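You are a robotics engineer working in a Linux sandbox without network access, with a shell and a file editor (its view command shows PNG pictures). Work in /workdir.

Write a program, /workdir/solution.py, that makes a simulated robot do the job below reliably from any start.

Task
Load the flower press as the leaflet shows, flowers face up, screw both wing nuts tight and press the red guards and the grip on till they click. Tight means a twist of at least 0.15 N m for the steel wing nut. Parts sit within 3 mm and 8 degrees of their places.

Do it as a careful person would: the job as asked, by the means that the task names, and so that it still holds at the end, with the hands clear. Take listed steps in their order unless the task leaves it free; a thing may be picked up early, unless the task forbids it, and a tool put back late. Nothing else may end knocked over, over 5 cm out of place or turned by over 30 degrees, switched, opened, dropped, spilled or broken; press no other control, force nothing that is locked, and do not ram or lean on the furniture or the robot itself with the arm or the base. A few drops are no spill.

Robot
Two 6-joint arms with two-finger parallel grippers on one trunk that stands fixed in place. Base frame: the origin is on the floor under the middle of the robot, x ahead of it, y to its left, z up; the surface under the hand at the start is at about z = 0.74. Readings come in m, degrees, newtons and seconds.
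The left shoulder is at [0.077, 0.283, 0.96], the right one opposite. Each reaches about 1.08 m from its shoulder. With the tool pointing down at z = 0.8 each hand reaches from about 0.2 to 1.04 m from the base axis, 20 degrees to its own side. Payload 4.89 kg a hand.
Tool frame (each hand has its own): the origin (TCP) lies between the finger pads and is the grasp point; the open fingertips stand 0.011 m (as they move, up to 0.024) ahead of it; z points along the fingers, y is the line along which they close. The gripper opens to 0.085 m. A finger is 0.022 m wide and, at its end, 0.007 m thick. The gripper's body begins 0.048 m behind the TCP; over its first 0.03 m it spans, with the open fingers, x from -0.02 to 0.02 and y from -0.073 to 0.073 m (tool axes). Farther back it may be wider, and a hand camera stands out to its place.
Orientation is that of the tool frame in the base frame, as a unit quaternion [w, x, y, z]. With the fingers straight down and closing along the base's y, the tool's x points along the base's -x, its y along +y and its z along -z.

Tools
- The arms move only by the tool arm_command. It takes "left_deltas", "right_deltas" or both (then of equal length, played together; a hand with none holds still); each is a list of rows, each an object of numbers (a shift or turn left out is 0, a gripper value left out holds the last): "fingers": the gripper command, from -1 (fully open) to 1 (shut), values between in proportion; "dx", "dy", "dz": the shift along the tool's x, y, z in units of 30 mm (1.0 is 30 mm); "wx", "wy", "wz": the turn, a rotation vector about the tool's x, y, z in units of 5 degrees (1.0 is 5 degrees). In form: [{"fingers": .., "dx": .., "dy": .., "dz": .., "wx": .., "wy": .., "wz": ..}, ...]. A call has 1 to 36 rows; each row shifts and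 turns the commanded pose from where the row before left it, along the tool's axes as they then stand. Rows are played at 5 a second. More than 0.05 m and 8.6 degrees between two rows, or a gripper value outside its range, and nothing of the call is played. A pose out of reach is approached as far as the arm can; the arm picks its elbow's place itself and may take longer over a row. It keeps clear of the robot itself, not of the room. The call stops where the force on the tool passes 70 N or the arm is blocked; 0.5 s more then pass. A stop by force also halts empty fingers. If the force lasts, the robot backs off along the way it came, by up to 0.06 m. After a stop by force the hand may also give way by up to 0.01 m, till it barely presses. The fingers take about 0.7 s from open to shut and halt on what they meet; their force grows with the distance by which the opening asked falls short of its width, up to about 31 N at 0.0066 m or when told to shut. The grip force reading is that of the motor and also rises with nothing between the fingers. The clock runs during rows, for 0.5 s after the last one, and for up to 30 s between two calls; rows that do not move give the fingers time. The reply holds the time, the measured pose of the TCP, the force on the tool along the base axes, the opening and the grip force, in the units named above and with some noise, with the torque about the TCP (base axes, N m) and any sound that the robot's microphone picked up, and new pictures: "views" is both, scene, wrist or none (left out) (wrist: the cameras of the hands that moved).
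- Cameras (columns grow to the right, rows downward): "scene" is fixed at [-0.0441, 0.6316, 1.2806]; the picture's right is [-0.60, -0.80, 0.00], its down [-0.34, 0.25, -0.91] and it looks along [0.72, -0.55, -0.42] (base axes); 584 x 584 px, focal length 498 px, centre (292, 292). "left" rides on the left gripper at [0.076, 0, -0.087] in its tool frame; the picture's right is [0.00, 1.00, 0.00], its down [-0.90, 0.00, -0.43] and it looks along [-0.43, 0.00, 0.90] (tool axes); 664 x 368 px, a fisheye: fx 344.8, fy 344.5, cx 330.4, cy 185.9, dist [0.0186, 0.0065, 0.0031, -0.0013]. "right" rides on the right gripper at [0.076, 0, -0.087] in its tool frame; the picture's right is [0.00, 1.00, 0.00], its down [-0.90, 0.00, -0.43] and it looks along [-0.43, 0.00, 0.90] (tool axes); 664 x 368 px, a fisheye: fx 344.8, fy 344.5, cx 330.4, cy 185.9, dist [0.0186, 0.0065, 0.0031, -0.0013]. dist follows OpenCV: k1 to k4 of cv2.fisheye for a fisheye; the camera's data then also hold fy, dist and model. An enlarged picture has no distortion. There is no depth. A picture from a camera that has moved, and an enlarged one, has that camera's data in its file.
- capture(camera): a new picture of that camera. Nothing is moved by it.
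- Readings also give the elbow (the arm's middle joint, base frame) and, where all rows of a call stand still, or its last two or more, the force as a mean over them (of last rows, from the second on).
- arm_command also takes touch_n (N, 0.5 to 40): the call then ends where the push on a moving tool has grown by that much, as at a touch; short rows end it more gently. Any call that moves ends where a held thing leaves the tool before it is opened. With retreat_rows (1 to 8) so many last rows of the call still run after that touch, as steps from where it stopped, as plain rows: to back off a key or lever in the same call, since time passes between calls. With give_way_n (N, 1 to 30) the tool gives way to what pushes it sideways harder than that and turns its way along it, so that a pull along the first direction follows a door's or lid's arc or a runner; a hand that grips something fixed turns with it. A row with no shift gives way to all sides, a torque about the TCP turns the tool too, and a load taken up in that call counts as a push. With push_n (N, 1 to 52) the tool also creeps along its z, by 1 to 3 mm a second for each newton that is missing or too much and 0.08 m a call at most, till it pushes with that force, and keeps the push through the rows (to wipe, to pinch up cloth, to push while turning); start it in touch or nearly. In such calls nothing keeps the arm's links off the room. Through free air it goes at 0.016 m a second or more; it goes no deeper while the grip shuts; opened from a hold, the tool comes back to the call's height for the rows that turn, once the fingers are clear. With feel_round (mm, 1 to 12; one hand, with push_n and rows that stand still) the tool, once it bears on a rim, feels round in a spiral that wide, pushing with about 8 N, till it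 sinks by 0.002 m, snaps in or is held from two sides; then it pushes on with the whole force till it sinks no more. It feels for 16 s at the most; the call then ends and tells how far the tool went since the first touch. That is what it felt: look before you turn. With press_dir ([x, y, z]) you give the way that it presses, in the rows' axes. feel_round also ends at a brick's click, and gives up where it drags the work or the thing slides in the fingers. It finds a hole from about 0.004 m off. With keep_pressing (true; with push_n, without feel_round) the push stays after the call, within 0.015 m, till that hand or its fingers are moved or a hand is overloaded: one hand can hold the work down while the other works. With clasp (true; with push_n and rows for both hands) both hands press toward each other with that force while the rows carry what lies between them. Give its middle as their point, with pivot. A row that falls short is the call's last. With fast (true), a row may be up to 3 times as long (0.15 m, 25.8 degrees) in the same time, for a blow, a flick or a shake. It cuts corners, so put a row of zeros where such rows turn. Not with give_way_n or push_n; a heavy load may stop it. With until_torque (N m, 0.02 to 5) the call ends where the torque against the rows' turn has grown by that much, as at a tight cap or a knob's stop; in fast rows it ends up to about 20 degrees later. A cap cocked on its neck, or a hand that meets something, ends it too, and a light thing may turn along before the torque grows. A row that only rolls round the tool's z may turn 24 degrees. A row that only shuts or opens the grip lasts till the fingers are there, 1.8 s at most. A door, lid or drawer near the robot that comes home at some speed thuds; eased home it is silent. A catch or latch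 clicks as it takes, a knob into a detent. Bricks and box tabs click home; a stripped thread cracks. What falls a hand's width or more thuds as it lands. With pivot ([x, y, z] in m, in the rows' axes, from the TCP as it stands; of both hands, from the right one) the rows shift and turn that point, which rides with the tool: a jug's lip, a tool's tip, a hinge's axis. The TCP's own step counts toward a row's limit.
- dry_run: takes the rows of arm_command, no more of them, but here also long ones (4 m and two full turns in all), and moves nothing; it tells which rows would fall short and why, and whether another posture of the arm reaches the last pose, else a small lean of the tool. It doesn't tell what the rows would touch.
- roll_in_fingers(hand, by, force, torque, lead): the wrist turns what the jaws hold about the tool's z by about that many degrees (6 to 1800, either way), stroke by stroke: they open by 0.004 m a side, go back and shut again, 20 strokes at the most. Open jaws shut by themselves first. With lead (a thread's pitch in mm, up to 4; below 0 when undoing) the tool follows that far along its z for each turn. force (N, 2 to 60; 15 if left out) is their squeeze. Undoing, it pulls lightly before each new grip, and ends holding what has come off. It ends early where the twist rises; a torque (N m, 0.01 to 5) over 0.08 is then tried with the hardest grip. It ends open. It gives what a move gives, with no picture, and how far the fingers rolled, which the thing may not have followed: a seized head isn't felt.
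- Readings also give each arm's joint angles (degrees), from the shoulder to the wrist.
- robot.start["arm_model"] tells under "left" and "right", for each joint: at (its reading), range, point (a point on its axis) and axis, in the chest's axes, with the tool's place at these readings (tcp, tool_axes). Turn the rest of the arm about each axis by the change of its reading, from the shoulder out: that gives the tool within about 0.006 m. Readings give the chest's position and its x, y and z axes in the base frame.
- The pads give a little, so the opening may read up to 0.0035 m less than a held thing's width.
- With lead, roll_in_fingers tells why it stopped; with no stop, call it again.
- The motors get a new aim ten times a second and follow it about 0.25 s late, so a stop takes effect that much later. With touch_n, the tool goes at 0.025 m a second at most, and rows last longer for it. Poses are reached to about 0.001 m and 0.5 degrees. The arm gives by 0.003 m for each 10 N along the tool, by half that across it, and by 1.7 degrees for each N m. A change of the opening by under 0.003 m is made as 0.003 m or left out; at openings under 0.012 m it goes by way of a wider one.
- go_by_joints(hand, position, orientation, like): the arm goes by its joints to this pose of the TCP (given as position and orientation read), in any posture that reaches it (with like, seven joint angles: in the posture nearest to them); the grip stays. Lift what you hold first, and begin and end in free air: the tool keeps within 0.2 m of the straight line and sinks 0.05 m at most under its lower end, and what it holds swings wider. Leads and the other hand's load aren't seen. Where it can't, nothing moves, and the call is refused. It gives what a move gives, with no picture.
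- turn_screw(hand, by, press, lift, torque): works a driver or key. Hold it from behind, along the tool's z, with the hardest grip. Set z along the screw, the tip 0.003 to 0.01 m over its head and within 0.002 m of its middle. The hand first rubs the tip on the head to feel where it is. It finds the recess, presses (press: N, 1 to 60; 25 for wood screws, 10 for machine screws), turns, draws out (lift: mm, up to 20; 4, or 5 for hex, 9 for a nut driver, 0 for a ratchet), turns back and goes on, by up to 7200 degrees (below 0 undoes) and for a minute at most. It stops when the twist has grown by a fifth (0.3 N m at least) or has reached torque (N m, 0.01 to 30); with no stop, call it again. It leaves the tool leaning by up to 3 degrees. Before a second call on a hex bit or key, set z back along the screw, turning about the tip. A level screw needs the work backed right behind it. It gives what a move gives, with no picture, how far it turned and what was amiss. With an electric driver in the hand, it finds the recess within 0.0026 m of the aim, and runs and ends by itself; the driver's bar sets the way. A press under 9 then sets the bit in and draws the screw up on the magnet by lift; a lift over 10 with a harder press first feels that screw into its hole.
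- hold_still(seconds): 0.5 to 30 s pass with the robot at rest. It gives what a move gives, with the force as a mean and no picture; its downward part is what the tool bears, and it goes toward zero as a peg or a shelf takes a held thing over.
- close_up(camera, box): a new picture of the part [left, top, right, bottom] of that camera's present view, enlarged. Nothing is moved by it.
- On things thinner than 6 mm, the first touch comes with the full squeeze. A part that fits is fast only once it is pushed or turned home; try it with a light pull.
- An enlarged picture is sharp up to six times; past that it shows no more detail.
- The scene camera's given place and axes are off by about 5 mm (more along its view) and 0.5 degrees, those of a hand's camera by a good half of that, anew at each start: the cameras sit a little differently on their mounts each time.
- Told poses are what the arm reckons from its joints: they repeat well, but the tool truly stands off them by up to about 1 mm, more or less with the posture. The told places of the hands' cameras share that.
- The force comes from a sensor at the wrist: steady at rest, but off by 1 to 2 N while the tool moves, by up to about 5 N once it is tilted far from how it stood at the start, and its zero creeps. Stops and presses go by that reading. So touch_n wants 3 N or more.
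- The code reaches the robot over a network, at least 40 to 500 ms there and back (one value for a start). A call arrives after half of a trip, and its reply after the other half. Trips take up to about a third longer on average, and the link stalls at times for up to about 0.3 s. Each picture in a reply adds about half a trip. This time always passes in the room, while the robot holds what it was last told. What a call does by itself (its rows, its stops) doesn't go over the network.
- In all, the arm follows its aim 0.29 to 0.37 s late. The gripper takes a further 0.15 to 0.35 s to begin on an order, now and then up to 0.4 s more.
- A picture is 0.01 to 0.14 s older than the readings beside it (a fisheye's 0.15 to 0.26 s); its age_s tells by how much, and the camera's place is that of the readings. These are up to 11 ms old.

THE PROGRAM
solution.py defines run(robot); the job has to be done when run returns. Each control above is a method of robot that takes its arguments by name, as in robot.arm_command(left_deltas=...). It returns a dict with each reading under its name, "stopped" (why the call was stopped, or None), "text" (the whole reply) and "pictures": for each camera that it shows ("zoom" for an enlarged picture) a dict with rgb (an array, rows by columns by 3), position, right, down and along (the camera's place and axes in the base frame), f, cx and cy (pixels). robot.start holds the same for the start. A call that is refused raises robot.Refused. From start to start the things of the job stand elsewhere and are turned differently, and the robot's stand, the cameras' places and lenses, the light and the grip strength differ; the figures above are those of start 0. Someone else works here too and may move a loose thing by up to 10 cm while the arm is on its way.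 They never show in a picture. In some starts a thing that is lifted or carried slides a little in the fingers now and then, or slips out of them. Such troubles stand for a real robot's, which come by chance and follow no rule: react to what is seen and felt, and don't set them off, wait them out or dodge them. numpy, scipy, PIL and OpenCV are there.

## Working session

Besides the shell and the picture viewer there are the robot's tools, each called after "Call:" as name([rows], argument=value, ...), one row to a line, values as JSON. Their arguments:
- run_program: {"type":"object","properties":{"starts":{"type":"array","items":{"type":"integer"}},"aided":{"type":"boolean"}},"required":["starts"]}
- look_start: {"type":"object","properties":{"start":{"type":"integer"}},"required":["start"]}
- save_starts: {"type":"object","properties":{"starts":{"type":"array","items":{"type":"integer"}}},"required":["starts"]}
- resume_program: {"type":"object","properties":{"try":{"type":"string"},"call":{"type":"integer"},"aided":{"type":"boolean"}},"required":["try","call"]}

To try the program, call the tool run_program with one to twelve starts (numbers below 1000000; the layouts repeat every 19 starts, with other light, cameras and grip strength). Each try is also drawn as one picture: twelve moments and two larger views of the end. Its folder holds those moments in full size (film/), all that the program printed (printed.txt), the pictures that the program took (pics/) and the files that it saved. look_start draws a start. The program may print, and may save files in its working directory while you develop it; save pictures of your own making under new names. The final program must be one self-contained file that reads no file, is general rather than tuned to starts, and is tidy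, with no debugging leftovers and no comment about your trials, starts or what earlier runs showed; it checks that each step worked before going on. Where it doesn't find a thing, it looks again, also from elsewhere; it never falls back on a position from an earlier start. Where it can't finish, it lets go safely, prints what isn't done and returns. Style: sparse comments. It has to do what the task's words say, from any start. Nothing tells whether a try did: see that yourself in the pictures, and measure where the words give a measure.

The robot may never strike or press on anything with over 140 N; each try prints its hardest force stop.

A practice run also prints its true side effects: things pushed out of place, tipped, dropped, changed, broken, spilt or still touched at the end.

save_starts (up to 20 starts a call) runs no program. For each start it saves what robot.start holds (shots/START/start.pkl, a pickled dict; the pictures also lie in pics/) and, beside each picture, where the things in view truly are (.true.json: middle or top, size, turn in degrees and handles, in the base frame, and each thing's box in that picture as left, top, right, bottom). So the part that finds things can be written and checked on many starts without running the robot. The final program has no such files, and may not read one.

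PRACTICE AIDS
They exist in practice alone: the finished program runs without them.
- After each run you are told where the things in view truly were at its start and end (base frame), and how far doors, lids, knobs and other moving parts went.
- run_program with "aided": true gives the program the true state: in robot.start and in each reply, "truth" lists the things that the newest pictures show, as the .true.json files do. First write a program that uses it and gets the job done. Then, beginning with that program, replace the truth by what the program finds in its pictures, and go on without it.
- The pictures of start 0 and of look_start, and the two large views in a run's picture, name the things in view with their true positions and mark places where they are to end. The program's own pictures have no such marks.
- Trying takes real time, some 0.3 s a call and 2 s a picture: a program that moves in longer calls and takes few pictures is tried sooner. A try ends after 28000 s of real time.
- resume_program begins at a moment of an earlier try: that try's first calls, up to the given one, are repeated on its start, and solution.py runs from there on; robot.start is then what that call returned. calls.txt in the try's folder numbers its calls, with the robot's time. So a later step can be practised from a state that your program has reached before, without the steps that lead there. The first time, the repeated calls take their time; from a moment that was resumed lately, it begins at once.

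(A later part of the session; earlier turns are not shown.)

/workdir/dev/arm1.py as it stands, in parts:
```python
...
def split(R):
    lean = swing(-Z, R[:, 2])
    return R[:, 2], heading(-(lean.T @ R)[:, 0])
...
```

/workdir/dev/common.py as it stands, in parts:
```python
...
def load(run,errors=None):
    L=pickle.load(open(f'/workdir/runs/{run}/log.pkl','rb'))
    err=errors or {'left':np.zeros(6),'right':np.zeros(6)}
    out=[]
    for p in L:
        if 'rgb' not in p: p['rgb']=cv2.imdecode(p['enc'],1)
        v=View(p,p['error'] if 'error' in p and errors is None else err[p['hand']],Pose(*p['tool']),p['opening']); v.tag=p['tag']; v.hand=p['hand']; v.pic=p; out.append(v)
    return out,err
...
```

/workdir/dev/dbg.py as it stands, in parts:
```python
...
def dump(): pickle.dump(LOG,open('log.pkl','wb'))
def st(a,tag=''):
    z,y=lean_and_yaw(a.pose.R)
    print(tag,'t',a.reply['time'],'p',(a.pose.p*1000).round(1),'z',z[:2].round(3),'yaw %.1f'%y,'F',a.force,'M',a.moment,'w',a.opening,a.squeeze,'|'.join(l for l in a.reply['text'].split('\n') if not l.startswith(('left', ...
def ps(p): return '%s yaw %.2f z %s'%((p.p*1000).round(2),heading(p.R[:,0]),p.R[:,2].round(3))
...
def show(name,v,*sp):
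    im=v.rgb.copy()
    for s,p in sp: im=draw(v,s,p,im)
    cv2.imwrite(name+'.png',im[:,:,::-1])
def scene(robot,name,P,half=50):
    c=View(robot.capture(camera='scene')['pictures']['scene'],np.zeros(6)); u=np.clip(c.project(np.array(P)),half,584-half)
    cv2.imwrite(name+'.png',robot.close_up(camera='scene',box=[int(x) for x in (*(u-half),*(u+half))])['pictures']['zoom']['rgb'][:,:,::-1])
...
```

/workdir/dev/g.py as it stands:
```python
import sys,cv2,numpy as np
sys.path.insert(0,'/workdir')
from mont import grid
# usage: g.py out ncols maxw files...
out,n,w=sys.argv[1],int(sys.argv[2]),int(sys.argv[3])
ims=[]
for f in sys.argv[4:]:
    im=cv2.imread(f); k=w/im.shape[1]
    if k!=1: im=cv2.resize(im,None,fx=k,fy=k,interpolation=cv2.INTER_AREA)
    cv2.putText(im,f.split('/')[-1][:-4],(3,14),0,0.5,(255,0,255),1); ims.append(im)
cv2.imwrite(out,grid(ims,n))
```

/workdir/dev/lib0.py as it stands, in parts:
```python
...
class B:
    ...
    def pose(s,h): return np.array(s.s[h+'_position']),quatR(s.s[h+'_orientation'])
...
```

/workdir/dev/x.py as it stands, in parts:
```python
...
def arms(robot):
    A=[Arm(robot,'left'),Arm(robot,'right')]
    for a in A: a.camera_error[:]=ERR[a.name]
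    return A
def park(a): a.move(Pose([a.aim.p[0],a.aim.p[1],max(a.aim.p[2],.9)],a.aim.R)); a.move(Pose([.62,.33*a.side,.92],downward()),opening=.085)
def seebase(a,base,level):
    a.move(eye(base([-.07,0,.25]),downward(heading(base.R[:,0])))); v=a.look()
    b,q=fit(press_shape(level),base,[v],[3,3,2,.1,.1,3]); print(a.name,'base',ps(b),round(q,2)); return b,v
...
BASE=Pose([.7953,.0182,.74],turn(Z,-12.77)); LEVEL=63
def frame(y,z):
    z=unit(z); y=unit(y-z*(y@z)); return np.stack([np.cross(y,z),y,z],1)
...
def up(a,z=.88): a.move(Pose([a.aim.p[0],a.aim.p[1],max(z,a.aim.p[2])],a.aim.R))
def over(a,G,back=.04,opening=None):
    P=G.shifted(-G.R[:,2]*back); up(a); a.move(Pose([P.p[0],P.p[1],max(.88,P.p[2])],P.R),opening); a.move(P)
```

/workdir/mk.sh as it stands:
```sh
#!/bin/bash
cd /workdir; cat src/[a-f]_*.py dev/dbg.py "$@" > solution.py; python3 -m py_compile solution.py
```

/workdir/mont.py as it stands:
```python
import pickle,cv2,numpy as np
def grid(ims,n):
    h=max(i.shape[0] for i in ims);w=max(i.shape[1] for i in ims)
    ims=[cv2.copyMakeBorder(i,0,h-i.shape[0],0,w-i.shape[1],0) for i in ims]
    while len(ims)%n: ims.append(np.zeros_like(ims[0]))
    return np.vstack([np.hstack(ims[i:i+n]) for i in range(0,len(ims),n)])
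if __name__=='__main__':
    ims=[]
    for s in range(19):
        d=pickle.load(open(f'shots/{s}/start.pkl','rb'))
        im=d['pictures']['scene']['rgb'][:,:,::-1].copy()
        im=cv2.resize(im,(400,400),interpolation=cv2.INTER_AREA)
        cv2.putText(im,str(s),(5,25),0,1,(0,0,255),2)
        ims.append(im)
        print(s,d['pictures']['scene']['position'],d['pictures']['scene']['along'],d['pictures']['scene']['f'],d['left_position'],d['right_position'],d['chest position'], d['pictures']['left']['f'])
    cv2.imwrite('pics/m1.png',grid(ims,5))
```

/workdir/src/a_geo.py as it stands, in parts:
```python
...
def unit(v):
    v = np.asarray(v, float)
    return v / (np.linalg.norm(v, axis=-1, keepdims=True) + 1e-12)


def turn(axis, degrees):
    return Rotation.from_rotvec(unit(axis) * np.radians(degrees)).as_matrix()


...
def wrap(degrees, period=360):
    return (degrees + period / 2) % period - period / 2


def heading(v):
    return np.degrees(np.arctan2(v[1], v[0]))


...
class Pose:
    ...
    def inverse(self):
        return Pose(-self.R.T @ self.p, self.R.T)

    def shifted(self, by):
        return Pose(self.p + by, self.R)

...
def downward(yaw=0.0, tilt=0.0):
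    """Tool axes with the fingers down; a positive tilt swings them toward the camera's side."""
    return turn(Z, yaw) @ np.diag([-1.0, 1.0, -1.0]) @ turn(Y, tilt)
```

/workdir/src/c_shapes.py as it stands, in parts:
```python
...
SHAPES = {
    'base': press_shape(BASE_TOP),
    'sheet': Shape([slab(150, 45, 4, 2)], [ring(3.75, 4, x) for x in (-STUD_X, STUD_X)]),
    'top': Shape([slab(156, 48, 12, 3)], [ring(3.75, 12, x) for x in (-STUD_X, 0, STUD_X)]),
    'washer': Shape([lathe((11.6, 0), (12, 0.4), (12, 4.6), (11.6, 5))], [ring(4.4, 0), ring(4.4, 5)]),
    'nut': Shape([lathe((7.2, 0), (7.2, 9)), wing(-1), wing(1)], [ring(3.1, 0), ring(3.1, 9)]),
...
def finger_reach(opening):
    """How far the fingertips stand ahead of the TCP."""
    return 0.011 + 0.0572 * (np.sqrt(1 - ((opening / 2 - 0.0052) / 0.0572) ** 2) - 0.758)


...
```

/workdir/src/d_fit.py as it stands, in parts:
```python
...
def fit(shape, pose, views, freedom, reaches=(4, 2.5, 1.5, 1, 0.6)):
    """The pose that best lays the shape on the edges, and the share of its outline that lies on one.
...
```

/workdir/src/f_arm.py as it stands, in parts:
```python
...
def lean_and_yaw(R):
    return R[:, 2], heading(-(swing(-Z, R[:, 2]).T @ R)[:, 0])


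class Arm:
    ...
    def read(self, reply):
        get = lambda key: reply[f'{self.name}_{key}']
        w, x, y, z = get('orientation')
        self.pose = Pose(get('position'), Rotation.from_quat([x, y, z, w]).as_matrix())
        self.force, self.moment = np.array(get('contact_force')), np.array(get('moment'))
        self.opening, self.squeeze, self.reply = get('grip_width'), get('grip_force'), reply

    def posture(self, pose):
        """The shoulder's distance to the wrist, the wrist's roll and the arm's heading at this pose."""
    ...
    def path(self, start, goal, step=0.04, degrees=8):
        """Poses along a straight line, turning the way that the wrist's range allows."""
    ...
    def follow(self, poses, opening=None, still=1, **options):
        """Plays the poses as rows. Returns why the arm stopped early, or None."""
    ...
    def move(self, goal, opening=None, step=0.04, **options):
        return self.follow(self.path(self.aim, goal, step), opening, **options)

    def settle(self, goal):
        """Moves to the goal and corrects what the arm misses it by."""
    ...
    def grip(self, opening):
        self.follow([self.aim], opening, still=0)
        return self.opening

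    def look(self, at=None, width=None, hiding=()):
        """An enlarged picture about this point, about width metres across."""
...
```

Call:
resume_program(try="runs/018_start1", call=383, aided=true)

```text
start 1: the program ran to its end; ended at 563 s after 22 calls; force stops 0; side effects: gw press nut is still touched; picture: runs/019_start1/film.png
truly, at the start (base frame, m): flower press base middle [0.796, 0.019, 0.79], turned -13.0 degrees; corrugated divider middle [0.797, 0.131, 0.752], turned -2.0 degrees; flower blotter middle [0.78, -0.36, 0.752], turned -3.0 degrees; corrugated divider middle [0.794, 0.22, 0.752], turned 0.0 degrees; flower blotter middle [0.766, -0.188, 0.752], turned -13.0 degrees; corrugated divider middle [0.766, 0.283, 0.752], turned 0.0 degrees; flower blotter middle [0.762, -0.279, 0.752], turned 2.0 degrees; corrugated divider middle [0.762, 0.359, 0.752], turned -3.0 degrees; flower blotter middle [0.779, -0.46, 0.752], turned 21.0 degrees; corrugated divider middle [0.8, 0.449, 0.752], turned -11.0 degrees; flower press top middle [0.879, -0.143, 0.752], turned -42.0 degrees; thick washer middle [0.629, 0.331, 0.747], turned -90.0 degrees; thick washer middle [0.643, 0.437, 0.749], turned -85.0 degrees; steel wing nut middle [0.647, -0.176, 0.747], turned 57.0 degrees; steel wing nut middle [0.647, -0.42, 0.747], turned -74.0 degrees; stud guard middle [0.766, -0.07, 0.748], turned -129.0 degrees
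truly, at the end (base frame, m): flower press base middle [0.796, 0.019, 0.791], turned -13.0 degrees; corrugated divider middle [0.796, 0.018, 0.758], turned -13.0 degrees; flower blotter middle [0.795, 0.019, 0.762], turned -12.0 degrees; corrugated divider middle [0.796, 0.018, 0.766], turned -12.0 degrees; flower blotter middle [0.796, 0.019, 0.77], turned -13.0 degrees; corrugated divider middle [0.797, 0.018, 0.774], turned -12.0 degrees; flower blotter middle [0.796, 0.019, 0.778], turned -13.0 degrees; corrugated divider middle [0.796, 0.02, 0.782], turned -13.0 degrees; flower blotter middle [0.796, 0.019, 0.786], turned -13.0 degrees; corrugated divider middle [0.797, 0.018, 0.79], turned -12.0 degrees; flower press top middle [0.796, 0.019, 0.798], turned -12.0 degrees; thick washer middle [0.737, 0.032, 0.807], turned 32.0 degrees; thick washer middle [0.855, 0.005, 0.806], turned 120.0 degrees; steel wing nut middle [0.737, 0.032, 0.824], turned 140.0 degrees; steel wing nut middle [0.637, -0.42, 0.749], turned 110.0 degrees; stud guard middle [0.766, -0.07, 0.748], turned -129.0 degrees
plan [ 0.29 -0.12 30.9 ] yaw -90.09 z [ 0.  0. -1.] 0.0382
(np.float64(0.7213330233504033), np.float64(-115.73139903741995), np.float64(24.26860096246427))
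None
held [-0.58  0.5  28.84] yaw -90.35 z [-0.004 -0.001 -1.   ] 0.67 0.0382
touch t 553.4 p [736.8  31.4 869.5] z [0.001 0.002] yaw 139.9 F [-0.6  0.4 -0.1] M [ 0.   -0.1   0.02] w 0.0382 32.0 stopped in row 7 (right hand): the force on the tool changed by as much as was asked; the commanded pose now lies on the row's line, as far along as the tool got
[  0.29  -0.17 100.66] yaw 62.99 z [-0.003  0.001  1.   ]
turn t 554.9 p [736.8  31.5 864. ] z [-0.006  0.005] yaw 94.9 F [-0.8 -0.2  0.3] M [ 0.02 -0.13  0.03] w 0.0382 32.0 
    [ 0.16  0.56 95.17] yaw 18.07 z [ 0.007 -0.     1.   ]
turn t 556.2 p [737.   31.4 859.1] z [-0.007  0.006] yaw 50.1 F [-0.7 -0.2  0.3] M [ 0.03 -0.12  0.03] w 0.0382 32.0 
    [ 0.82  0.84 90.27] yaw -26.82 z [ 0.011 -0.001  1.   ]
turn t 557.5 p [737.1  31.6 853.4] z [-0.008  0.002] yaw 5.0 F [-0.3  0.1  0.5] M [-0.02 -0.05  0.03] w 0.0382 32.0 
    [ 1.44  0.85 84.56] yaw -71.83 z [0.012 0.    1.   ]
turn t 558.9 p [736.9  31.4 848.5] z [-0.005  0.008] yaw -40.2 F [-0.5 -0.1  0.4] M [ 0.01 -0.08  0.02] w 0.0382 31.2 
    [ 1.67  0.34 79.66] yaw -117.12 z [ 0.01 -0.01  1.  ]
turn t 560.2 p [736.9  31.7 845.2] z [-0.002  0.007] yaw -85.2 F [-1.1  0.4  3. ] M [-0.04 -0.2   0.02] w 0.0382 31.8 
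    [1.620e+00 4.000e-02 7.636e+01] yaw -162.09 z [ 0.003 -0.01   1.   ]
turn t 561.5 p [736.9  31.8 845. ] z [-0.003  0.003] yaw -130.3 F [-0.9  0.   3.2] M [-0.04 -0.08  0.02] w 0.0382 31.8 
    [ 1.09 -0.34 76.16] yaw 152.82 z [ 0.001 -0.005  1.   ]
pull t 563.4 p [737.   31.6 846.3] z [-0.006  0.004] yaw -130.3 F [-0.4  0.  -2.2] M [0.05 0.08 0.02] w 0.0382 31.2
```

```bash
cd /workdir && cat > dev/e13.py <<'EOF'
def run(robot):
  try:
    L,R=arms(robot); a=R; sh=SHAPES['nut']
    spin=lambda d,n=8: [a.aim*Pose(R=turn(Z,d*j/n)) for j in range(1,n+1)]
    for k in range(16):
        a.grip(.048); a.follow(spin(-180)); w=a.grip(0); m0=a.moment[2]
        s=a.follow(spin(180),push_n=3,until_torque=.2)
        print(k,a.reply['time'],w,(a.pose.p*1000).round(1),'yaw %.1f'%lean_and_yaw(a.pose.R)[1],a.force,m0,a.moment[2],s)
        if s: break
    st(a); print(a.reply['text']); print(a.reply.keys())
    v=a.look(); show('nc',v)
  finally: dump()
EOF
./mk.sh dev/x.py dev/e13.py
```

```text
(no output)
```

Call:
resume_program(try="runs/019_start1", call=404, aided=true)

```text
start 1: the program ran to its end; ended at 683 s after 57 calls; force stops 0; side effects: gw press top is still touched; gw press washer is still touched; gw press nut is still touched; picture: runs/020_start1/film.png
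truly, at the start (base frame, m): flower press base middle [0.796, 0.019, 0.79], turned -13.0 degrees; corrugated divider middle [0.797, 0.131, 0.752], turned -2.0 degrees; flower blotter middle [0.78, -0.36, 0.752], turned -3.0 degrees; corrugated divider middle [0.794, 0.22, 0.752], turned 0.0 degrees; flower blotter middle [0.766, -0.188, 0.752], turned -13.0 degrees; corrugated divider middle [0.766, 0.283, 0.752], turned 0.0 degrees; flower blotter middle [0.762, -0.279, 0.752], turned 2.0 degrees; corrugated divider middle [0.762, 0.359, 0.752], turned -3.0 degrees; flower blotter middle [0.779, -0.46, 0.752], turned 21.0 degrees; corrugated divider middle [0.8, 0.449, 0.752], turned -11.0 degrees; flower press top middle [0.879, -0.143, 0.752], turned -42.0 degrees; thick washer middle [0.629, 0.331, 0.747], turned -90.0 degrees; thick washer middle [0.643, 0.437, 0.749], turned -85.0 degrees; steel wing nut middle [0.647, -0.176, 0.747], turned 57.0 degrees; steel wing nut middle [0.647, -0.42, 0.747], turned -74.0 degrees; stud guard middle [0.766, -0.07, 0.748], turned -129.0 degrees
truly, at the end (base frame, m): flower press base middle [0.763, -0.02, 0.79], turned -64.0 degrees; corrugated divider middle [0.763, -0.02, 0.758], turned -64.0 degrees; flower blotter middle [0.763, -0.019, 0.762], turned -64.0 degrees; corrugated divider middle [0.763, -0.02, 0.766], turned -64.0 degrees; flower blotter middle [0.763, -0.019, 0.77], turned -64.0 degrees; corrugated divider middle [0.763, -0.02, 0.774], turned -64.0 degrees; flower blotter middle [0.763, -0.019, 0.778], turned -64.0 degrees; corrugated divider middle [0.763, -0.019, 0.782], turned -64.0 degrees; flower blotter middle [0.762, -0.019, 0.785], turned -64.0 degrees; corrugated divider middle [0.762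, -0.021, 0.789], turned -64.0 degrees; flower press top middle [0.764, -0.02, 0.797], turned -64.0 degrees; thick washer middle [0.735, 0.034, 0.805], turned -19.0 degrees; thick washer middle [0.789, -0.075, 0.806], turned 63.0 degrees; steel wing nut middle [0.736, 0.035, 0.817], turned -93.0 degrees; steel wing nut middle [0.637, -0.42, 0.749], turned 110.0 degrees; stud guard middle [0.724, -0.084, 0.748], turned -82.0 degrees
2 0.01 None
4 602.9 0.0374 [737.1  32.  835.6] yaw -130.4 [-1.   0.1  2.8] 0.01 0.0 None
5 611.2 0.0374 [736.9  32.  833.9] yaw -130.3 [-0.3  0.3  3. ] 0.02 0.05 None
6 619.6 0.0374 [737.3  31.6 831.5] yaw -130.1 [ 1.3 -2.   3. ] 0.0 -0.02 None
7 627.9 0.0374 [736.7  32.  830. ] yaw -130.2 [-0.5  0.   2.8] 0.03 0.04 None
8 636.4 0.0374 [737.   31.3 828.3] yaw -130.5 [0.2 0.6 2.6] 0.03 0.06 None
9 644.7 0.0374 [737.3  32.1 826.8] yaw -130.2 [0.3 1.4 3.9] 0.01 0.09 None
10 654.7 0.0374 [737.2  31.5 826.7] yaw -129.8 [-1.  -0.4  4.6] 0.0 0.06 None
11 664.0 0.0374 [736.7  32.2 826.6] yaw -129.9 [-1.7  0.4  4.9] -0.01 0.1 None
12 674.5 0.0374 [737.5  31.4 826.1] yaw -130.3 [-0.5  0.2  3.1] 0.0 0.05 None
13 682.8 0.0374 [737.   32.2 827.4] yaw -57.0 [-0.3  0.2  3. ] 0.0 -0.19 stopped in row 7 (right hand): the torque grew by the amount asked; the commanded pose is now the measured one
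 t 682.8 p [737.   32.2 827.4] z [-0.004  0.002] yaw -57.0 F [-0.3  0.2  3. ] M [ 0.04 -0.12 -0.19] w 0.0238 31.9 stopped in row 7 (right hand): the torque grew by the amount asked; the commanded pose is now the measured one
time: 682.8
left_position: [0.6177, 0.3294, 0.9186]
left_orientation: [0.004, -0.001, 1.0, 0.0]
left_contact_force: [-0.4, 0.0, 0.3]
left_moment: [0.0, -0.04, 0.01]
left_grip_width: 0.0853
left_grip_force: 0.0
left_joint angles: [-4.5, 15.7, 0.0, 106.5, 122.8, 90.0, -4.4]
left_elbow: [0.1761, 0.4219, 1.3691]
right_position: [0.737, 0.0322, 0.8274]
right_orientation: [-0.002, 0.477, 0.879, 0.0]
right_contact_force: [-0.3, 0.2, 3.0]
right_moment: [0.04, -0.12, -0.19]
right_grip_width: 0.0238
right_grip_force: 31.9
right_joint angles: [24.2, 53.1, 0.0, 58.8, 111.7, 89.8, 81.2]
right_elbow: [0.3669, -0.2739, 1.215]
right joints allow a turn about the tool's z of: [90.0, -250.0]
chest position: [-0.0002, -0.0, 0.9601]
chest axes: [[1.0, 0.0, 0.0001], [0.0, 1.0, 0.0], [-0.0001, 0.0, 1.0]]
stopped in row 7 (right hand): the torque grew by the amount asked; the commanded pose is now the measured one
dict_keys(['stopped', 'text', 'time', 'left_position', 'left_orientation', 'left_contact_force', 'left_moment', 'left_grip_width', 'left_grip_force', 'left_joint angles', 'left_elbow', 'right_position', 'right_orientation', 'right_contact_force', 'right_moment', 'right_grip_width', 'right_grip_force', 'right_joint angles', 'right_elbow', "right joints allow a turn about the tool's z of", 'chest position', 'chest axes', 'stopped in row 7 (right hand)', 'truth', 'pictures'])
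```

```bash
cd /workdir && head -5 runs/020_start1/printed.txt; sed -n '400,420p' runs/020_start1/calls.txt | tr '\n' ';'; python3 dev/g.py pics/a.png 4 330 runs/019_start1/n[habc].png
```

```text
0 570.0 0.0382 [737.4  31.5 843. ] yaw -130.1 [-1.2  0.3  3. ] 0.02 0.03 None
1 578.5 0.0374 [737.   31.4 841.2] yaw -130.5 [-0.5  0.3  2.8] 0.02 0.05 None
2 586.2 0.0374 [737.   31.5 839.4] yaw -130.1 [-0.5 -0.2  3. ] 0.01 0.03 None
3 594.6 0.0374 [737.   31.7 837.6] yaw -130.1 [-0.8  0.3  2.8] 0.02 0.01 None
4 602.9 0.0374 [737.1  32.  835.6] yaw -130.4 [-1.   0.1  2.8] 0.01 0.0 None
400 557.5 s arm_command;401 558.9 s arm_command;402 560.2 s arm_command;403 561.5 s arm_command;404 561.6 s close_up;405 562.9 s arm_command;406 565.4 s arm_command;407 567.3 s arm_command;408 570.0 s arm_command;409 571.2 s arm_command;410 573.7 s arm_command;411 575.8 s arm_command;412 578.5 s arm_command;413 579.8 s arm_command;414 582.2 s arm_command;415 583.5 s arm_command;416 586.2 s arm_command;417 587.5 s arm_command;418 590.0 s arm_command;419 591.9 s arm_command;420 594.6 s arm_command;
```

View /workdir/pics/a.png

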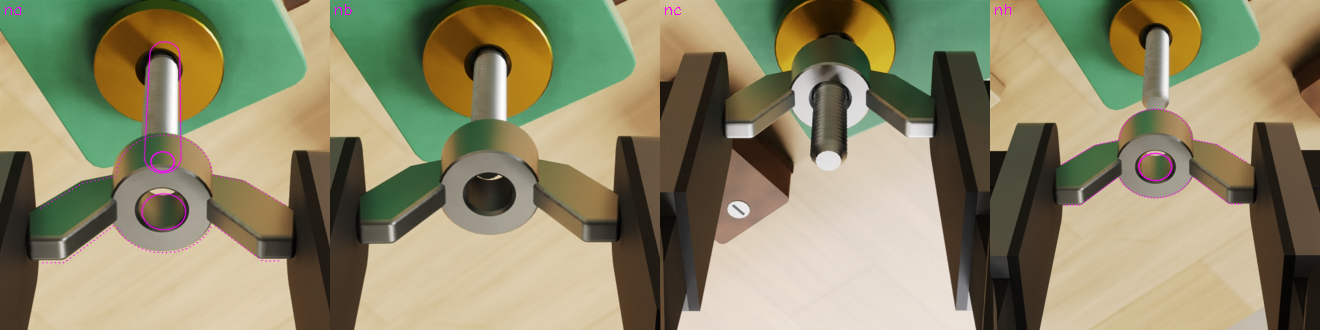

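```bash
cd /workdir && cat >> dev/x.py <<'EOF'
def tr(robot,*names):
    r=robot.capture(camera='scene')
    T=r['truth']; T=T['things'] if isinstance(T,dict) else T
    return [(t['name'][-4:],t['centre'],t['yaw']) for t in T if any(n in t['name'] for n in names)]
def spin(a,d,n=8,lead=0): return [a.aim*Pose([0,0,lead*d/360*j/n],turn(Z,d*j/n)) for j in range(1,n+1)]
EOF
cat > dev/e13.py <<'EOF'
def run(robot):
  try:
    L,R=arms(robot); a=R; sh=SHAPES['nut']; S=BASE*Pose([-.061,0,0])
    held=Pose([-.0006,.0005,.0288],turn(Z,-90)@turn(X,180))
    for k in range(20):
        a.grip(.048); a.follow(spin(a,-180)); w=a.grip(0); m0=a.moment[2]
        s=a.follow(spin(a,180,lead=.001),until_torque=.07)
        v=a.look(a.pose(held(sh.middle)),.06); Q,q=fit(sh,a.pose*held,[v],[1,1,2,1,1,8]); held=a.pose.inverse()*Q
        print(k,a.reply['time'],w,(a.pose.p*1000).round(1),'yaw %.1f'%lean_and_yaw(a.pose.R)[1],a.force,m0,a.moment[2],'nut %.2f %.1f %.2f'%(Q.p[2]*1000-740,heading(held.R[:,0]),q),bool(s))
        if s: break
    print(tr(robot,'base','nut'))
  finally: dump()
EOF
./mk.sh dev/x.py dev/e13.py
```

```text
(no output)
```

Call:
resume_program(try="runs/019_start1", call=404, aided=true)

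```text
start 1: the program ran to its end; ended at 669 s after 61 calls; force stops 0; side effects: gw press nut is still touched; picture: runs/021_start1/film.png
truly, at the start (base frame, m): flower press base middle [0.796, 0.019, 0.79], turned -13.0 degrees; corrugated divider middle [0.797, 0.131, 0.752], turned -2.0 degrees; flower blotter middle [0.78, -0.36, 0.752], turned -3.0 degrees; corrugated divider middle [0.794, 0.22, 0.752], turned 0.0 degrees; flower blotter middle [0.766, -0.188, 0.752], turned -13.0 degrees; corrugated divider middle [0.766, 0.283, 0.752], turned 0.0 degrees; flower blotter middle [0.762, -0.279, 0.752], turned 2.0 degrees; corrugated divider middle [0.762, 0.359, 0.752], turned -3.0 degrees; flower blotter middle [0.779, -0.46, 0.752], turned 21.0 degrees; corrugated divider middle [0.8, 0.449, 0.752], turned -11.0 degrees; flower press top middle [0.879, -0.143, 0.752], turned -42.0 degrees; thick washer middle [0.629, 0.331, 0.747], turned -90.0 degrees; thick washer middle [0.643, 0.437, 0.749], turned -85.0 degrees; steel wing nut middle [0.647, -0.176, 0.747], turned 57.0 degrees; steel wing nut middle [0.647, -0.42, 0.747], turned -74.0 degrees; stud guard middle [0.766, -0.07, 0.748], turned -129.0 degrees
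truly, at the end (base frame, m): flower press base middle [0.795, 0.018, 0.79], turned -14.0 degrees; corrugated divider middle [0.795, 0.018, 0.758], turned -14.0 degrees; flower blotter middle [0.794, 0.019, 0.762], turned -14.0 degrees; corrugated divider middle [0.795, 0.018, 0.766], turned -14.0 degrees; flower blotter middle [0.795, 0.019, 0.77], turned -15.0 degrees; corrugated divider middle [0.795, 0.018, 0.774], turned -14.0 degrees; flower blotter middle [0.795, 0.019, 0.778], turned -14.0 degrees; corrugated divider middle [0.795, 0.02, 0.782], turned -14.0 degrees; flower blotter middle [0.794, 0.019, 0.786], turned -15.0 degrees; corrugated divider middle [0.795, 0.018, 0.79], turned -14.0 degrees; flower press top middle [0.795, 0.018, 0.798], turned -14.0 degrees; thick washer middle [0.736, 0.033, 0.806], turned 30.0 degrees; thick washer middle [0.853, 0.004, 0.806], turned 118.0 degrees; steel wing nut middle [0.736, 0.034, 0.818], turned -160.0 degrees; steel wing nut middle [0.637, -0.42, 0.749], turned 110.0 degrees; stud guard middle [0.766, -0.07, 0.748], turned -129.0 degrees
0 569.7 0.0382 [737.   31.4 843.2] yaw -129.8 [-0.1  0.1  0.4] 0.02 0.0 nut 76.10 -89.4 0.63 False
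1 579.4 0.0374 [736.8  32.  842.3] yaw -130.2 [-0.6  0.2  0.3] 0.02 0.0 nut 75.19 -89.9 0.61 False
2 588.5 0.0374 [736.7  31.6 841.6] yaw -130.3 [ 0.7 -0.9  0.2] 0.02 0.01 nut 75.82 -90.2 0.67 False
3 598.3 0.0374 [736.3  31.6 841. ] yaw -129.9 [-0.6 -0.1  2.7] 0.02 0.02 nut 73.98 -90.1 0.62 False
4 606.5 0.0374 [737.3  30.9 840.3] yaw -130.1 [1.4 0.7 2.5] 0.01 0.03 nut 74.56 -90.0 0.64 False
5 614.8 0.0374 [737.   31.8 839.1] yaw -130.2 [-1.2  0.  -0.3] 0.02 -0.02 nut 73.61 -89.8 0.62 False
6 623.2 0.0374 [737.3  32.1 838.5] yaw -130.3 [-0.6  0.   2.7] 0.0 0.04 nut 73.84 -89.7 0.67 False
7 632.2 0.0382 [736.8  31.7 838. ] yaw -130.3 [-0.9 -0.2  2.9] 0.0 0.03 nut 72.76 -89.5 0.63 False
8 641.4 0.0382 [737.2  31.8 836.6] yaw -130.2 [-0.1 -0.2 -0.4] 0.02 0.02 nut 72.09 -89.0 0.67 False
9 650.9 0.0382 [736.9  32.1 836.2] yaw -130.1 [-1.7  1.3  2.6] -0.02 0.0 nut 70.78 -89.0 0.64 False
10 660.1 0.0382 [737.1  31.3 835.4] yaw -130.2 [-0.3 -0.3  0.4] 0.0 -0.01 nut 69.83 -89.4 0.16 False
11 668.9 0.0382 [736.7  32.  835.1] yaw -68.7 [-0.2 -0.7  0. ] 0.0 -0.06 nut 69.10 -88.6 0.82 True
[('base', [0.795, 0.018, 0.79], -14.0), (' nut', [0.736, 0.034, 0.818], -160.0), (' nut', [0.637, -0.42, 0.749], 110.0)]
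```

```bash
cd /workdir && cat > dev/e14.py <<'EOF'
def run(robot):
  try:
    L,R=arms(robot); a=R; sh=SHAPES['nut']; S=BASE*Pose([-.061,0,0])
    a.grip(.048); a.follow(spin(a,-180)); w=a.grip(0); st(a)
    s=a.follow([a.aim]*5,push_n=20,keep_pressing=True); st(a)
    for k in range(24):
        s=a.follow(spin(a,8,2),still=3,push_n=20,keep_pressing=True)
        print(k,a.opening,(a.pose.p*1000).round(1),'yaw %.1f'%lean_and_yaw(a.pose.R)[1],a.force,a.moment,s or '',[l for l in a.reply['text'].split('\n') if not l.startswith(('left','right','chest','time'))],tr(robot,'base','nut')[:2] if k%3==2 else '')
        if s or abs(a.moment[2])>1.2: break
  finally: dump()
EOF
./mk.sh dev/x.py dev/e14.py
```

```text
(no output)
```

Call:
resume_program(try="runs/021_start1", call=464, aided=true)

```text
start 1: the program ran to its end; ended at 719 s after 36 calls; force stops 0; side effects: gw press top is still touched; gw press nut is still touched; picture: runs/022_start1/film.png
truly, at the start (base frame, m): flower press base middle [0.796, 0.019, 0.79], turned -13.0 degrees; corrugated divider middle [0.797, 0.131, 0.752], turned -2.0 degrees; flower blotter middle [0.78, -0.36, 0.752], turned -3.0 degrees; corrugated divider middle [0.794, 0.22, 0.752], turned 0.0 degrees; flower blotter middle [0.766, -0.188, 0.752], turned -13.0 degrees; corrugated divider middle [0.766, 0.283, 0.752], turned 0.0 degrees; flower blotter middle [0.762, -0.279, 0.752], turned 2.0 degrees; corrugated divider middle [0.762, 0.359, 0.752], turned -3.0 degrees; flower blotter middle [0.779, -0.46, 0.752], turned 21.0 degrees; corrugated divider middle [0.8, 0.449, 0.752], turned -11.0 degrees; flower press top middle [0.879, -0.143, 0.752], turned -42.0 degrees; thick washer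 middle [0.629, 0.331, 0.747], turned -90.0 degrees; thick washer middle [0.643, 0.437, 0.749], turned -85.0 degrees; steel wing nut middle [0.647, -0.176, 0.747], turned 57.0 degrees; steel wing nut middle [0.647, -0.42, 0.747], turned -74.0 degrees; stud guard middle [0.766, -0.07, 0.748], turned -129.0 degrees
truly, at the end (base frame, m): flower press base middle [0.798, 0.016, 0.79], turned -16.0 degrees; corrugated divider middle [0.798, 0.016, 0.758], turned -16.0 degrees; flower blotter middle [0.797, 0.017, 0.762], turned -15.0 degrees; corrugated divider middle [0.798, 0.016, 0.766], turned -15.0 degrees; flower blotter middle [0.798, 0.016, 0.77], turned -16.0 degrees; corrugated divider middle [0.798, 0.016, 0.774], turned -15.0 degrees; flower blotter middle [0.797, 0.016, 0.778], turned -16.0 degrees; corrugated divider middle [0.797, 0.017, 0.782], turned -16.0 degrees; flower blotter middle [0.797, 0.016, 0.785], turned -16.0 degrees; corrugated divider middle [0.798, 0.014, 0.789], turned -16.0 degrees; flower press top middle [0.797, 0.015, 0.797], turned -16.0 degrees; thick washer middle [0.739, 0.032, 0.805], turned 29.0 degrees; thick washer middle [0.856, -0.001, 0.806], turned 117.0 degrees; steel wing nut middle [0.739, 0.032, 0.817], turned 13.0 degrees; steel wing nut middle [0.637, -0.42, 0.749], turned 110.0 degrees; stud guard middle [0.766, -0.07, 0.748], turned -129.0 degrees
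01]  [] 
1 0.0374 [736.9  32.6 826.6] yaw 95.3 [-5.8 -3.  20. ] [-0.03  0.    0.06]  [] 
2 0.0374 [737.   32.9 826.5] yaw 87.7 [-6.1 -3.  20. ] [-0.06 -0.12  0.1 ]  [] [('base', [0.796, 0.019, 0.79], -15.0), (' nut', [0.737, 0.034, 0.818], -179.0)]
3 0.0374 [737.   33.  826.4] yaw 79.4 [-5.6 -0.1 19.7] [-0.01 -0.2   0.11]  [] 
4 0.0374 [736.9  33.1 826.3] yaw 71.8 [-6.1  0.2 19.8] [-0.04 -0.35  0.13]  [] 
5 0.0374 [736.9  33.2 826.5] yaw 63.8 [-5.6  0.4 19.6] [-0.06 -0.26  0.12]  [] [('base', [0.796, 0.019, 0.79], -15.0), (' nut', [0.738, 0.035, 0.818], 157.0)]
6 0.0374 [736.9  33.3 826.4] yaw 55.5 [-5.3  0.9 19.5] [-0.14 -0.22  0.13]  [] 
7 0.0374 [736.9  33.4 826.3] yaw 47.6 [-5.   0.7 19.7] [-0.15 -0.19  0.12]  [] 
8 0.0374 [737.   33.6 826.3] yaw 39.6 [-5.3  0.5 19.7] [-0.11 -0.22  0.14]  [] [('base', [0.797, 0.019, 0.79], -15.0), (' nut', [0.738, 0.035, 0.817], 133.0)]
9 0.0374 [737.3  33.7 826. ] yaw 31.6 [-5.7  0.2 21.3] [-0.14 -0.2   0.13]  [] 
10 0.0374 [737.3  33.8 826. ] yaw 23.5 [-2.4  2.8 18.9] [-0.15 -0.17  0.11]  [] 
11 0.0374 [737.4  33.8 826. ] yaw 15.6 [-2.5  2.9 19. ] [-0.15 -0.15  0.13]  [] [('base', [0.798, 0.019, 0.79], -15.0), (' nut', [0.739, 0.034, 0.817], 109.0)]
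12 0.0374 [737.4  33.9 825.9] yaw 7.5 [-2.7  2.9 18.9] [-0.15 -0.19  0.14]  [] 
13 0.0374 [737.6  34.  825.9] yaw -0.5 [-2.8  2.8 19.2] [-0.15 -0.18  0.14]  [] 
14 0.0374 [737.7  34.1 825.9] yaw -8.4 [-2.5  2.8 18.9] [-0.14 -0.13  0.13]  [] [('base', [0.798, 0.018, 0.79], -15.0), (' nut', [0.739, 0.034, 0.817], 85.0)]
15 0.0374 [737.7  34.4 826. ] yaw -16.2 [-2.6  2.8 19.4] [-0.13 -0.17  0.15]  [] 
16 0.0374 [737.9  34.5 825.9] yaw -24.5 [-3.   2.5 21.1] [-0.13 -0.15  0.16]  [] 
17 0.0374 [738.1  34.5 825.9] yaw -32.2 [-2.7  3.  21. ] [-0.15 -0.14  0.18]  [] [('base', [0.798, 0.017, 0.79], -15.0), (' nut', [0.739, 0.033, 0.817], 61.0)]
18 0.0374 [738.2  34.4 825.9] yaw -40.0 [-0.3  2.2 19.3] [-0.17 -0.1   0.24]  [] 
19 0.0374 [738.4  34.  826.2] yaw -48.2 [ 1.8  3.1 20.5] [-0.11 -0.06  0.2 ]  [] 
20 0.0374 [738.4  33.9 826.1] yaw -56.3 [ 1.3  3.3 20. ] [-0.14 -0.15  0.23]  [] [('base', [0.798, 0.017, 0.79], -15.0), (' nut', [0.739, 0.033, 0.817], 37.0)]
21 0.0374 [738.5  33.9 826.1] yaw -64.4 [ 1.3  2.7 20.2] [-0.07 -0.12  0.25]  [] 
22 0.0374 [738.6  33.8 826.1] yaw -72.0 [ 1.7  2.9 20.1] [-0.05 -0.11  0.22]  [] 
23 0.0374 [738.7  33.6 826.1] yaw -80.3 [ 1.8  3.2 20.2] [-0.14 -0.11  0.25]  [] [('base', [0.798, 0.016, 0.79], -16.0), (' nut', [0.739, 0.032, 0.817], 13.0)]
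```

```bash
cd /workdir && head -4 runs/022_start1/printed.txt; cat > dev/truth.py <<'EOF'
import json,numpy as np
def truth(s):
    seen={}
    for c in ['scene','left','right']:
        for t in json.load(open(f'/workdir/shots/{s}/pics/000_{c}.true.json'))['things']: seen[(t['name'],tuple(t['centre']))]=t
    return list(seen.values())
EOF
python3 - <<'EOF'
import sys; sys.path.insert(0,'/workdir/dev')
from truth import *
for s in range(19):
    T=truth(s); g=lambda n:[t for t in T if n in t['name']]
    f=lambda t:'(%.2f %.2f %d)'%(t['centre'][0],t['centre'][1],t['yaw'])
    pl=g('divider')+g('blotter'); b=g('base')[0]
    far=max(pl,key=lambda t:np.hypot(t['centre'][0]-.06,abs(t['centre'][1])-.42))
    print(s,'x0 %.2f'%np.median([t['centre'][0] for t in pl]),'base',f(b),'top',*map(f,g(' top')),'far',f(far),'nuts',*map(f,g('nut')),'guard',*[f(t)[:-4] for t in g('guard')],'wash',*[f(t)[:10]+' t%d'%t['tilt'] for t in g('washer')])
EOF
```

```text
 t 674.8 p [737.   31.7 835.3] z [-0.004  0.001] yaw 111.2 F [-0.2 -0.1  0.2] M [ 0.03 -0.06  0.02] w 0.0382 31.4 
 t 676.8 p [737.   31.9 832.6] z [-0.001  0.003] yaw 111.2 F [-4.3 -2.3 17.8] M [-0.01  0.02  0.03] w 0.0374 31.7 
0 0.0374 [736.9  32.2 828.9] yaw 103.3 [-5.5 -2.9 17.5] [ 0.02 -0.02  0.01]  [] 
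1 0.0374 [736.9  32.6 826.6] yaw 95.3 [-5.8 -3.  20. ] [-0.03  0.    0.06]  [] 
0 x0 0.74 base (0.79 0.04 -125) top (0.75 -0.08 1) far (0.81 0.34 4) nuts (0.61 0.20 -54) (0.63 0.08 71) guard (0.59 0.27 wash (0.59 0.36 t38 (0.59 0.47 t0
1 x0 0.78 base (0.80 0.02 -13) top (0.88 -0.14 -42) far (0.80 0.13 -2) nuts (0.65 -0.18 57) (0.65 -0.42 -74) guard (0.77 -0.07 - wash (0.63 0.33 t22 (0.64 0.44 t37
2 x0 0.84 base (0.86 0.05 -159) top (0.81 -0.07 7) far (0.94 -0.24 1) nuts (0.69 -0.27 29) (0.70 -0.37 -67) guard (0.70 0.52 - wash (0.68 0.28 t0 (0.68 0.44 t22
3 x0 0.68 base (0.68 0.04 84) top (0.80 0.04 94) far (0.75 0.34 4) nuts (0.61 0.02 -62) (0.56 -0.17 -34) guard (0.58 0.28  wash (0.54 0.40 t0 (0.51 0.48 t0
4 x0 0.84 base (0.84 -0.02 22) top (0.81 -0.19 -6) far (0.92 0.42 -3) nuts (0.75 -0.12 -142) (0.71 -0.38 80) guard (0.84 -0.13 wash (0.68 0.31 t0 (0.66 0.37 t0
5 x0 0.82 base (0.86 -0.02 -24) top (0.85 -0.14 1) far (0.90 0.46 4) nuts (0.70 -0.43 -113) (0.69 -0.15 111) guard (0.80 0.08 - wash (0.68 0.32 t21 (0.69 0.41 t0
6 x0 0.84 base (0.76 0.01 76) top (1.00 -0.02 130) far (0.92 0.11 -8) nuts (0.70 -0.28 64) (0.69 -0.18 96) guard (0.68 0.11 wash (0.72 0.31 t0 (0.69 0.45 t0
7 x0 0.83 base (0.86 0.04 3) top (0.82 -0.05 10) far (0.89 0.15 21) nuts (0.70 -0.38 -119) (0.72 -0.22 -148) guard (0.75 0.11  wash (0.70 0.31 t0 (0.66 0.49 t0
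8 x0 0.73 base (0.73 0.00 -38) top (0.72 -0.16 -3) far (0.82 -0.47 19) nuts (0.61 -0.07 -127) (0.58 -0.12 -15) guard (0.59 0.11 wash (0.60 0.29 t0 (0.56 0.39 t0
9 x0 0.78 base (0.82 0.11 -66) top (0.81 -0.04 -179) far (0.86 -0.18 9) nuts (0.64 0.17 3) (0.69 0.04 -64) guard (0.62 0.22  wash (0.65 0.37 t0 (0.65 0.53 t0
10 x0 0.84 base (0.90 0.04 155) top (0.88 -0.06 -180) far (0.95 0.21 2) nuts (0.69 -0.27 -164) (0.75 -0.41 -69) guard (0.84 0.18  wash (0.67 0.35 t0 (0.69 0.50 t0
11 x0 0.73 base (0.75 -0.02 18) top (0.59 0.10 82) far (0.75 0.09 -2) nuts (0.59 -0.15 -38) (0.76 -0.11 14) guard (0.65 -0.14  wash (0.59 0.29 t0 (0.59 0.39 t26
12 x0 0.78 base (0.81 -0.11 18) top (0.70 -0.23 8) far (0.80 0.02 7) nuts (0.62 0.02 86) (0.64 -0.41 169) guard (0.68 -0.03 - wash (0.65 0.17 t0 (0.64 0.31 t0
13 x0 0.74 base (0.82 0.04 -174) top (0.77 -0.10 -39) far (0.74 0.13 -3) nuts (0.68 0.04 26) (0.59 -0.24 56) guard (0.63 0.12 wash (0.57 0.22 t0 (0.60 0.44 t26
14 x0 0.73 base (0.78 -0.02 176) top (0.82 -0.18 -15) far (0.74 0.08 -2) nuts (0.58 -0.53 53) (0.57 -0.47 2) guard (0.87 0.17 wash (0.59 0.20 t0 (0.60 0.37 t0
15 x0 0.67 base (0.76 0.01 45) top (0.73 -0.13 -12) far (0.69 0.13 3) nuts (0.64 0.00 62) (0.55 -0.46 -21) guard (0.51 0.32 wash (0.51 0.23 t0 (0.52 0.42 t0
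16 x0 0.73 base (0.74 0.01 157) top (0.71 -0.15 179) far (0.81 0.46 -30) nuts (0.62 -0.22 165) (0.55 -0.20 19) guard (0.56 0.30  wash (0.60 0.35 t0 (0.59 0.40 t0
17 x0 0.88 base (0.89 -0.05 -90) top (0.97 -0.19 -168) far (0.88 0.09 8) nuts (0.80 -0.13 -66) (0.77 -0.45 102) guard (0.83 -0.06  wash (0.71 0.25 t0 (0.71 0.33 t0
18 x0 0.68 base (0.73 0.05 -138) top (0.67 -0.08 -1) far (0.77 0.19 -1) nuts (0.57 0.12 -108) (0.57 -0.33 44) guard (0.58 0.38 - wash (0.55 0.33 t0 (0.55 0.47 t0
```

```bash
cd /workdir && cat > dev/e14.py <<'EOF'
def run(robot):
  try:
    L,R=arms(robot); a=R; p=a.pose.p.copy(); yaw=lean_and_yaw(a.pose.R)[1]+90; tot=0
    for stroke in range(4):
        a.grip(.048); a.move(Pose([p[0],p[1],.845],downward(yaw))); w=a.grip(.008)
        s=a.move(a.aim.shifted(-Z*.008),step=.0015,touch_n=4); st(a,'down')
        s=a.follow([a.aim]*5,push_n=20,keep_pressing=True); st(a,'push')
        for k in range(9):
            s=a.follow(spin(a,20,4),still=3,push_n=20,keep_pressing=True); tot+=20
            ex=[l for l in a.reply['text'].split('\n') if not l.startswith(('left','right','chest','time'))]
            print(tot,a.opening,(a.pose.p*1000).round(1),a.force,a.moment[2],s or '',ex or '',tr(robot,'base','nut')[:2] if k%4==0 else '')
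            if s or abs(a.moment[2])>1.2 or ex: return
        a.move(a.aim.shifted(Z*.008))
  finally: dump()
EOF
./mk.sh dev/x.py dev/e14.py
```

```text
(no output)
```

Call:
resume_program(try="runs/021_start1", call=464, aided=true)

```text
start 1: the program ran to its end; ended at 746 s after 43 calls; force stops 0; side effects: gw press washer is still touched; picture: runs/023_start1/film.png
truly, at the start (base frame, m): flower press base middle [0.796, 0.019, 0.79], turned -13.0 degrees; corrugated divider middle [0.797, 0.131, 0.752], turned -2.0 degrees; flower blotter middle [0.78, -0.36, 0.752], turned -3.0 degrees; corrugated divider middle [0.794, 0.22, 0.752], turned 0.0 degrees; flower blotter middle [0.766, -0.188, 0.752], turned -13.0 degrees; corrugated divider middle [0.766, 0.283, 0.752], turned 0.0 degrees; flower blotter middle [0.762, -0.279, 0.752], turned 2.0 degrees; corrugated divider middle [0.762, 0.359, 0.752], turned -3.0 degrees; flower blotter middle [0.779, -0.46, 0.752], turned 21.0 degrees; corrugated divider middle [0.8, 0.449, 0.752], turned -11.0 degrees; flower press top middle [0.879, -0.143, 0.752], turned -42.0 degrees; thick washer middle [0.629, 0.331, 0.747], turned -90.0 degrees; thick washer middle [0.643, 0.437, 0.749], turned -85.0 degrees; steel wing nut middle [0.647, -0.176, 0.747], turned 57.0 degrees; steel wing nut middle [0.647, -0.42, 0.747], turned -74.0 degrees; stud guard middle [0.766, -0.07, 0.748], turned -129.0 degrees
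truly, at the end (base frame, m): flower press base middle [0.731, -0.023, 0.79], turned -80.0 degrees; corrugated divider middle [0.731, -0.024, 0.758], turned -80.0 degrees; flower blotter middle [0.732, -0.022, 0.762], turned -80.0 degrees; corrugated divider middle [0.731, -0.024, 0.766], turned -80.0 degrees; flower blotter middle [0.732, -0.023, 0.77], turned -80.0 degrees; corrugated divider middle [0.731, -0.024, 0.774], turned -80.0 degrees; flower blotter middle [0.732, -0.023, 0.778], turned -80.0 degrees; corrugated divider middle [0.732, -0.023, 0.782], turned -80.0 degrees; flower blotter middle [0.731, -0.023, 0.786], turned -80.0 degrees; corrugated divider middle [0.73, -0.024, 0.789], turned -80.0 degrees; flower press top middle [0.731, -0.024, 0.797], turned -80.0 degrees; thick washer middle [0.721, 0.036, 0.806], turned -36.0 degrees; thick washer middle [0.741, -0.084, 0.806], turned 57.0 degrees; steel wing nut middle [0.721, 0.037, 0.817], turned -70.0 degrees; steel wing nut middle [0.637, -0.42, 0.749], turned 110.0 degrees; stud guard middle [0.706, -0.085, 0.748], turned -125.0 degrees
.033, 0.818], -172.0)]
40 0.0094 [737.7  33.1 841.7] [-0.4  1.1 19.2] 0.1   
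60 0.0101 [737.9  32.6 841.6] [-3.  -0.7 19.7] 0.32   
80 0.0101 [737.9  32.3 841.8] [-3.  -0.6 19.8] 0.33   
100 0.0101 [737.8  31.7 841.9] [-1.8 -1.5 20.3] 0.41   [('base', [0.791, 0.005, 0.79], -28.0), (' nut', [0.737, 0.033, 0.818], 117.0)]
120 0.0101 [738.   32.1 841.9] [-2.1 -1.1 20.1] 0.36   
140 0.0101 [737.4  32.3 841.7] [-2.3  0.1 20.2] 0.41   
160 0.0101 [737.4  32.7 841.7] [-2.  -0.6 20.1] 0.5   
180 0.0112 [737.5  32.9 841.8] [-4.7  0.4 20.8] 0.66   [('base', [0.753, -0.025, 0.79], -76.0), (' nut', [0.739, 0.034, 0.818], 48.0)]
down t 708.5 p [736.5  30.7 834.6] z [-0.004  0.001] yaw 20.9 F [0.7 0.2 0.4] M [ 0.18 -0.11  0.46] w 0.0166 26.4 stopped in row 4 (right hand): the force on the tool changed by as much as was asked; the commanded pose now lies on the row's line, as far along as the tool got
push t 710.4 p [738.6  31.8 832.8] z [ 0.009 -0.005] yaw 19.9 F [ 3.   1.8 20.4] M [ 0.15 -0.21  0.15] w 0.0151 23.1 
200 0.0151 [739.2  33.  833. ] [ 4.6  6.7 19.9] 0.2   [('base', [0.756, -0.027, 0.79], -77.0), (' nut', [0.742, 0.033, 0.817], 22.0)]
220 0.0151 [739.3  32.9 833.2] [ 5.9  7.3 20.9] 0.23   
240 0.0151 [739.4  32.5 833.2] [ 7.2  5.2 19.4] 0.22   
260 0.0151 [739.5  32.2 832.9] [ 5.9  4.2 19.7] 0.24   
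280 0.0151 [739.1  32.  832.8] [ 6.3  4.2 19.8] 0.23   [('base', [0.754, -0.027, 0.79], -76.0), (' nut', [0.739, 0.032, 0.817], -53.0)]
300 0.0176 [739.4  31.5 832.5] [ 5.4  1.3 20. ] 1.18   
320 0.0266 [738.4  29.8 830.4] [ 4.7 -2.3 18.9] 0.67   
340 0.0295 [736.4  29.5 829.8] [-4.5 -6.5 19.3] 0.48   
360 0.0295 [735.9  31.3 829.2] [-6.   0.9 18.6] 0.38   [('base', [0.749, -0.021, 0.79], -83.0), (' nut', [0.742, 0.04, 0.817], -74.0)]
down t 741.1 p [734.7  38.9 835.4] z [ 0.004 -0.001] yaw 19.7 F [-0.3  1.7 -1.2] M [ 0.12 -0.02  0.01] w 0.014 20.1 stopped in row 6 (right hand): the force on the tool changed by as much as was asked; the commanded pose now lies on the row's line, as far along as the tool got
push t 743.0 p [735.5  39.6 832.6] z [ 0.007 -0.003] yaw 19.6 F [-4.1  1.9 19. ] M [-0.04  0.16 -0.04] w 0.014 20.2 
380 0.0076 [738.5  38.  832.8] [-0.4 -0.3  1. ] 0.03 stopped in row 7 (right hand): the held thing left the tool; the commanded pose is now the measured one ['stopped in row 7 (right hand): the held thing left the tool; the commanded pose is now the measured one'] [('base', [0.731, -0.023, 0.79], -80.0), (' nut', [0.721, 0.037, 0.817], -70.0)]
```

```bash
cd /workdir && ls runs | tail -3 && head -5 runs/023_start1/printed.txt
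```

```text
021_start1
022_start1
023_start1
down t 676.6 p [737.2  32.1 842.3] z [0.002 0.002] yaw 21.4 F [-0.6 -0.3  1.1] M [ 0.06 -0.08  0.02] w 0.0086 0.1 stopped in row 5 (right hand): the force on the tool changed by as much as was asked; the commanded pose now lies on the row's line, as far along as the tool got
push t 679.1 p [736.8  33.4 841.9] z [0.005 0.005] yaw 21.4 F [-4.3  0.6 20.1] M [ 0.03  0.04 -0.01] w 0.0058 10.5 
20 0.0083 [737.3  33.  841.7] [-4.3  0.7 19.8] 0.07   [('base', [0.795, 0.018, 0.79], -14.0), (' nut', [0.736, 0.033, 0.818], -172.0)]
40 0.0094 [737.7  33.1 841.7] [-0.4  1.1 19.2] 0.1   
60 0.0101 [737.9  32.6 841.6] [-3.  -0.7 19.7] 0.32   
```

```bash
cd /workdir && cat > dev/e15.py <<'EOF'
def run(robot):
  try:
    L,R=arms(robot); sh=SHAPES['nut']
    R.grip(.05); up(R,.9); park(R)
    base,v=seebase(L,Pose([.795,.018,.74],turn(Z,-14)),64)
    P=base*Pose([-.061,0,.069]); P.R=turn(Z,-160)
    v=L.look(P(sh.middle),.07); P,q=fit(sh,P,[v],[2,2,1.5,1,1,8]); print(ps(base.inverse()*P),q)
    park(L)
    z=unit(base.R@[-.35,.45,-.82]); Rs=frame(base.R@[1,0,0],z)
    if Rs[2,0]<0: Rs=Rs@turn(Z,180)
    Rs=frame(base.R@[0,1,0],z)
    G=Pose(base([.065,-.034,.042])-z*.024,Rs); print(R.posture(G))
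    over(R,G,.05,0.0); s=R.move(G,step=.004,touch_n=4); st(R,'stop')
    a=L; yaw=wrap(heading(P.R[:,0])+90-90,180)+90
    G=Pose(P([0,0,.007+finger_reach(.038)]),downward(yaw)); print(a.posture(G))
    over(a,G,.04,.048); a.settle(G); tot=0
    scene(robot,'two',base.p+Z*.15,110)
    for stroke in range(4):
        a.grip(0); st(a)
        for k in range(12):
            s=a.follow(spin(a,15,3,.00125),still=3); tot+=15
            ex=[l for l in a.reply['text'].split('\n') if not l.startswith(('left','right','chest','time'))]
            R.read(a.reply)
            print(tot,a.opening,a.force,a.moment[2],'stop',R.force,s or '',ex or '',tr(robot,'base','nut')[:2] if k%4==3 else '')
            if s or abs(a.moment[2])>1.2 or ex: return
        a.grip(.05); a.follow(spin(a,-180))
  finally: dump()
EOF
./mk.sh dev/x.py dev/e15.py
```

```text
(no output)
```

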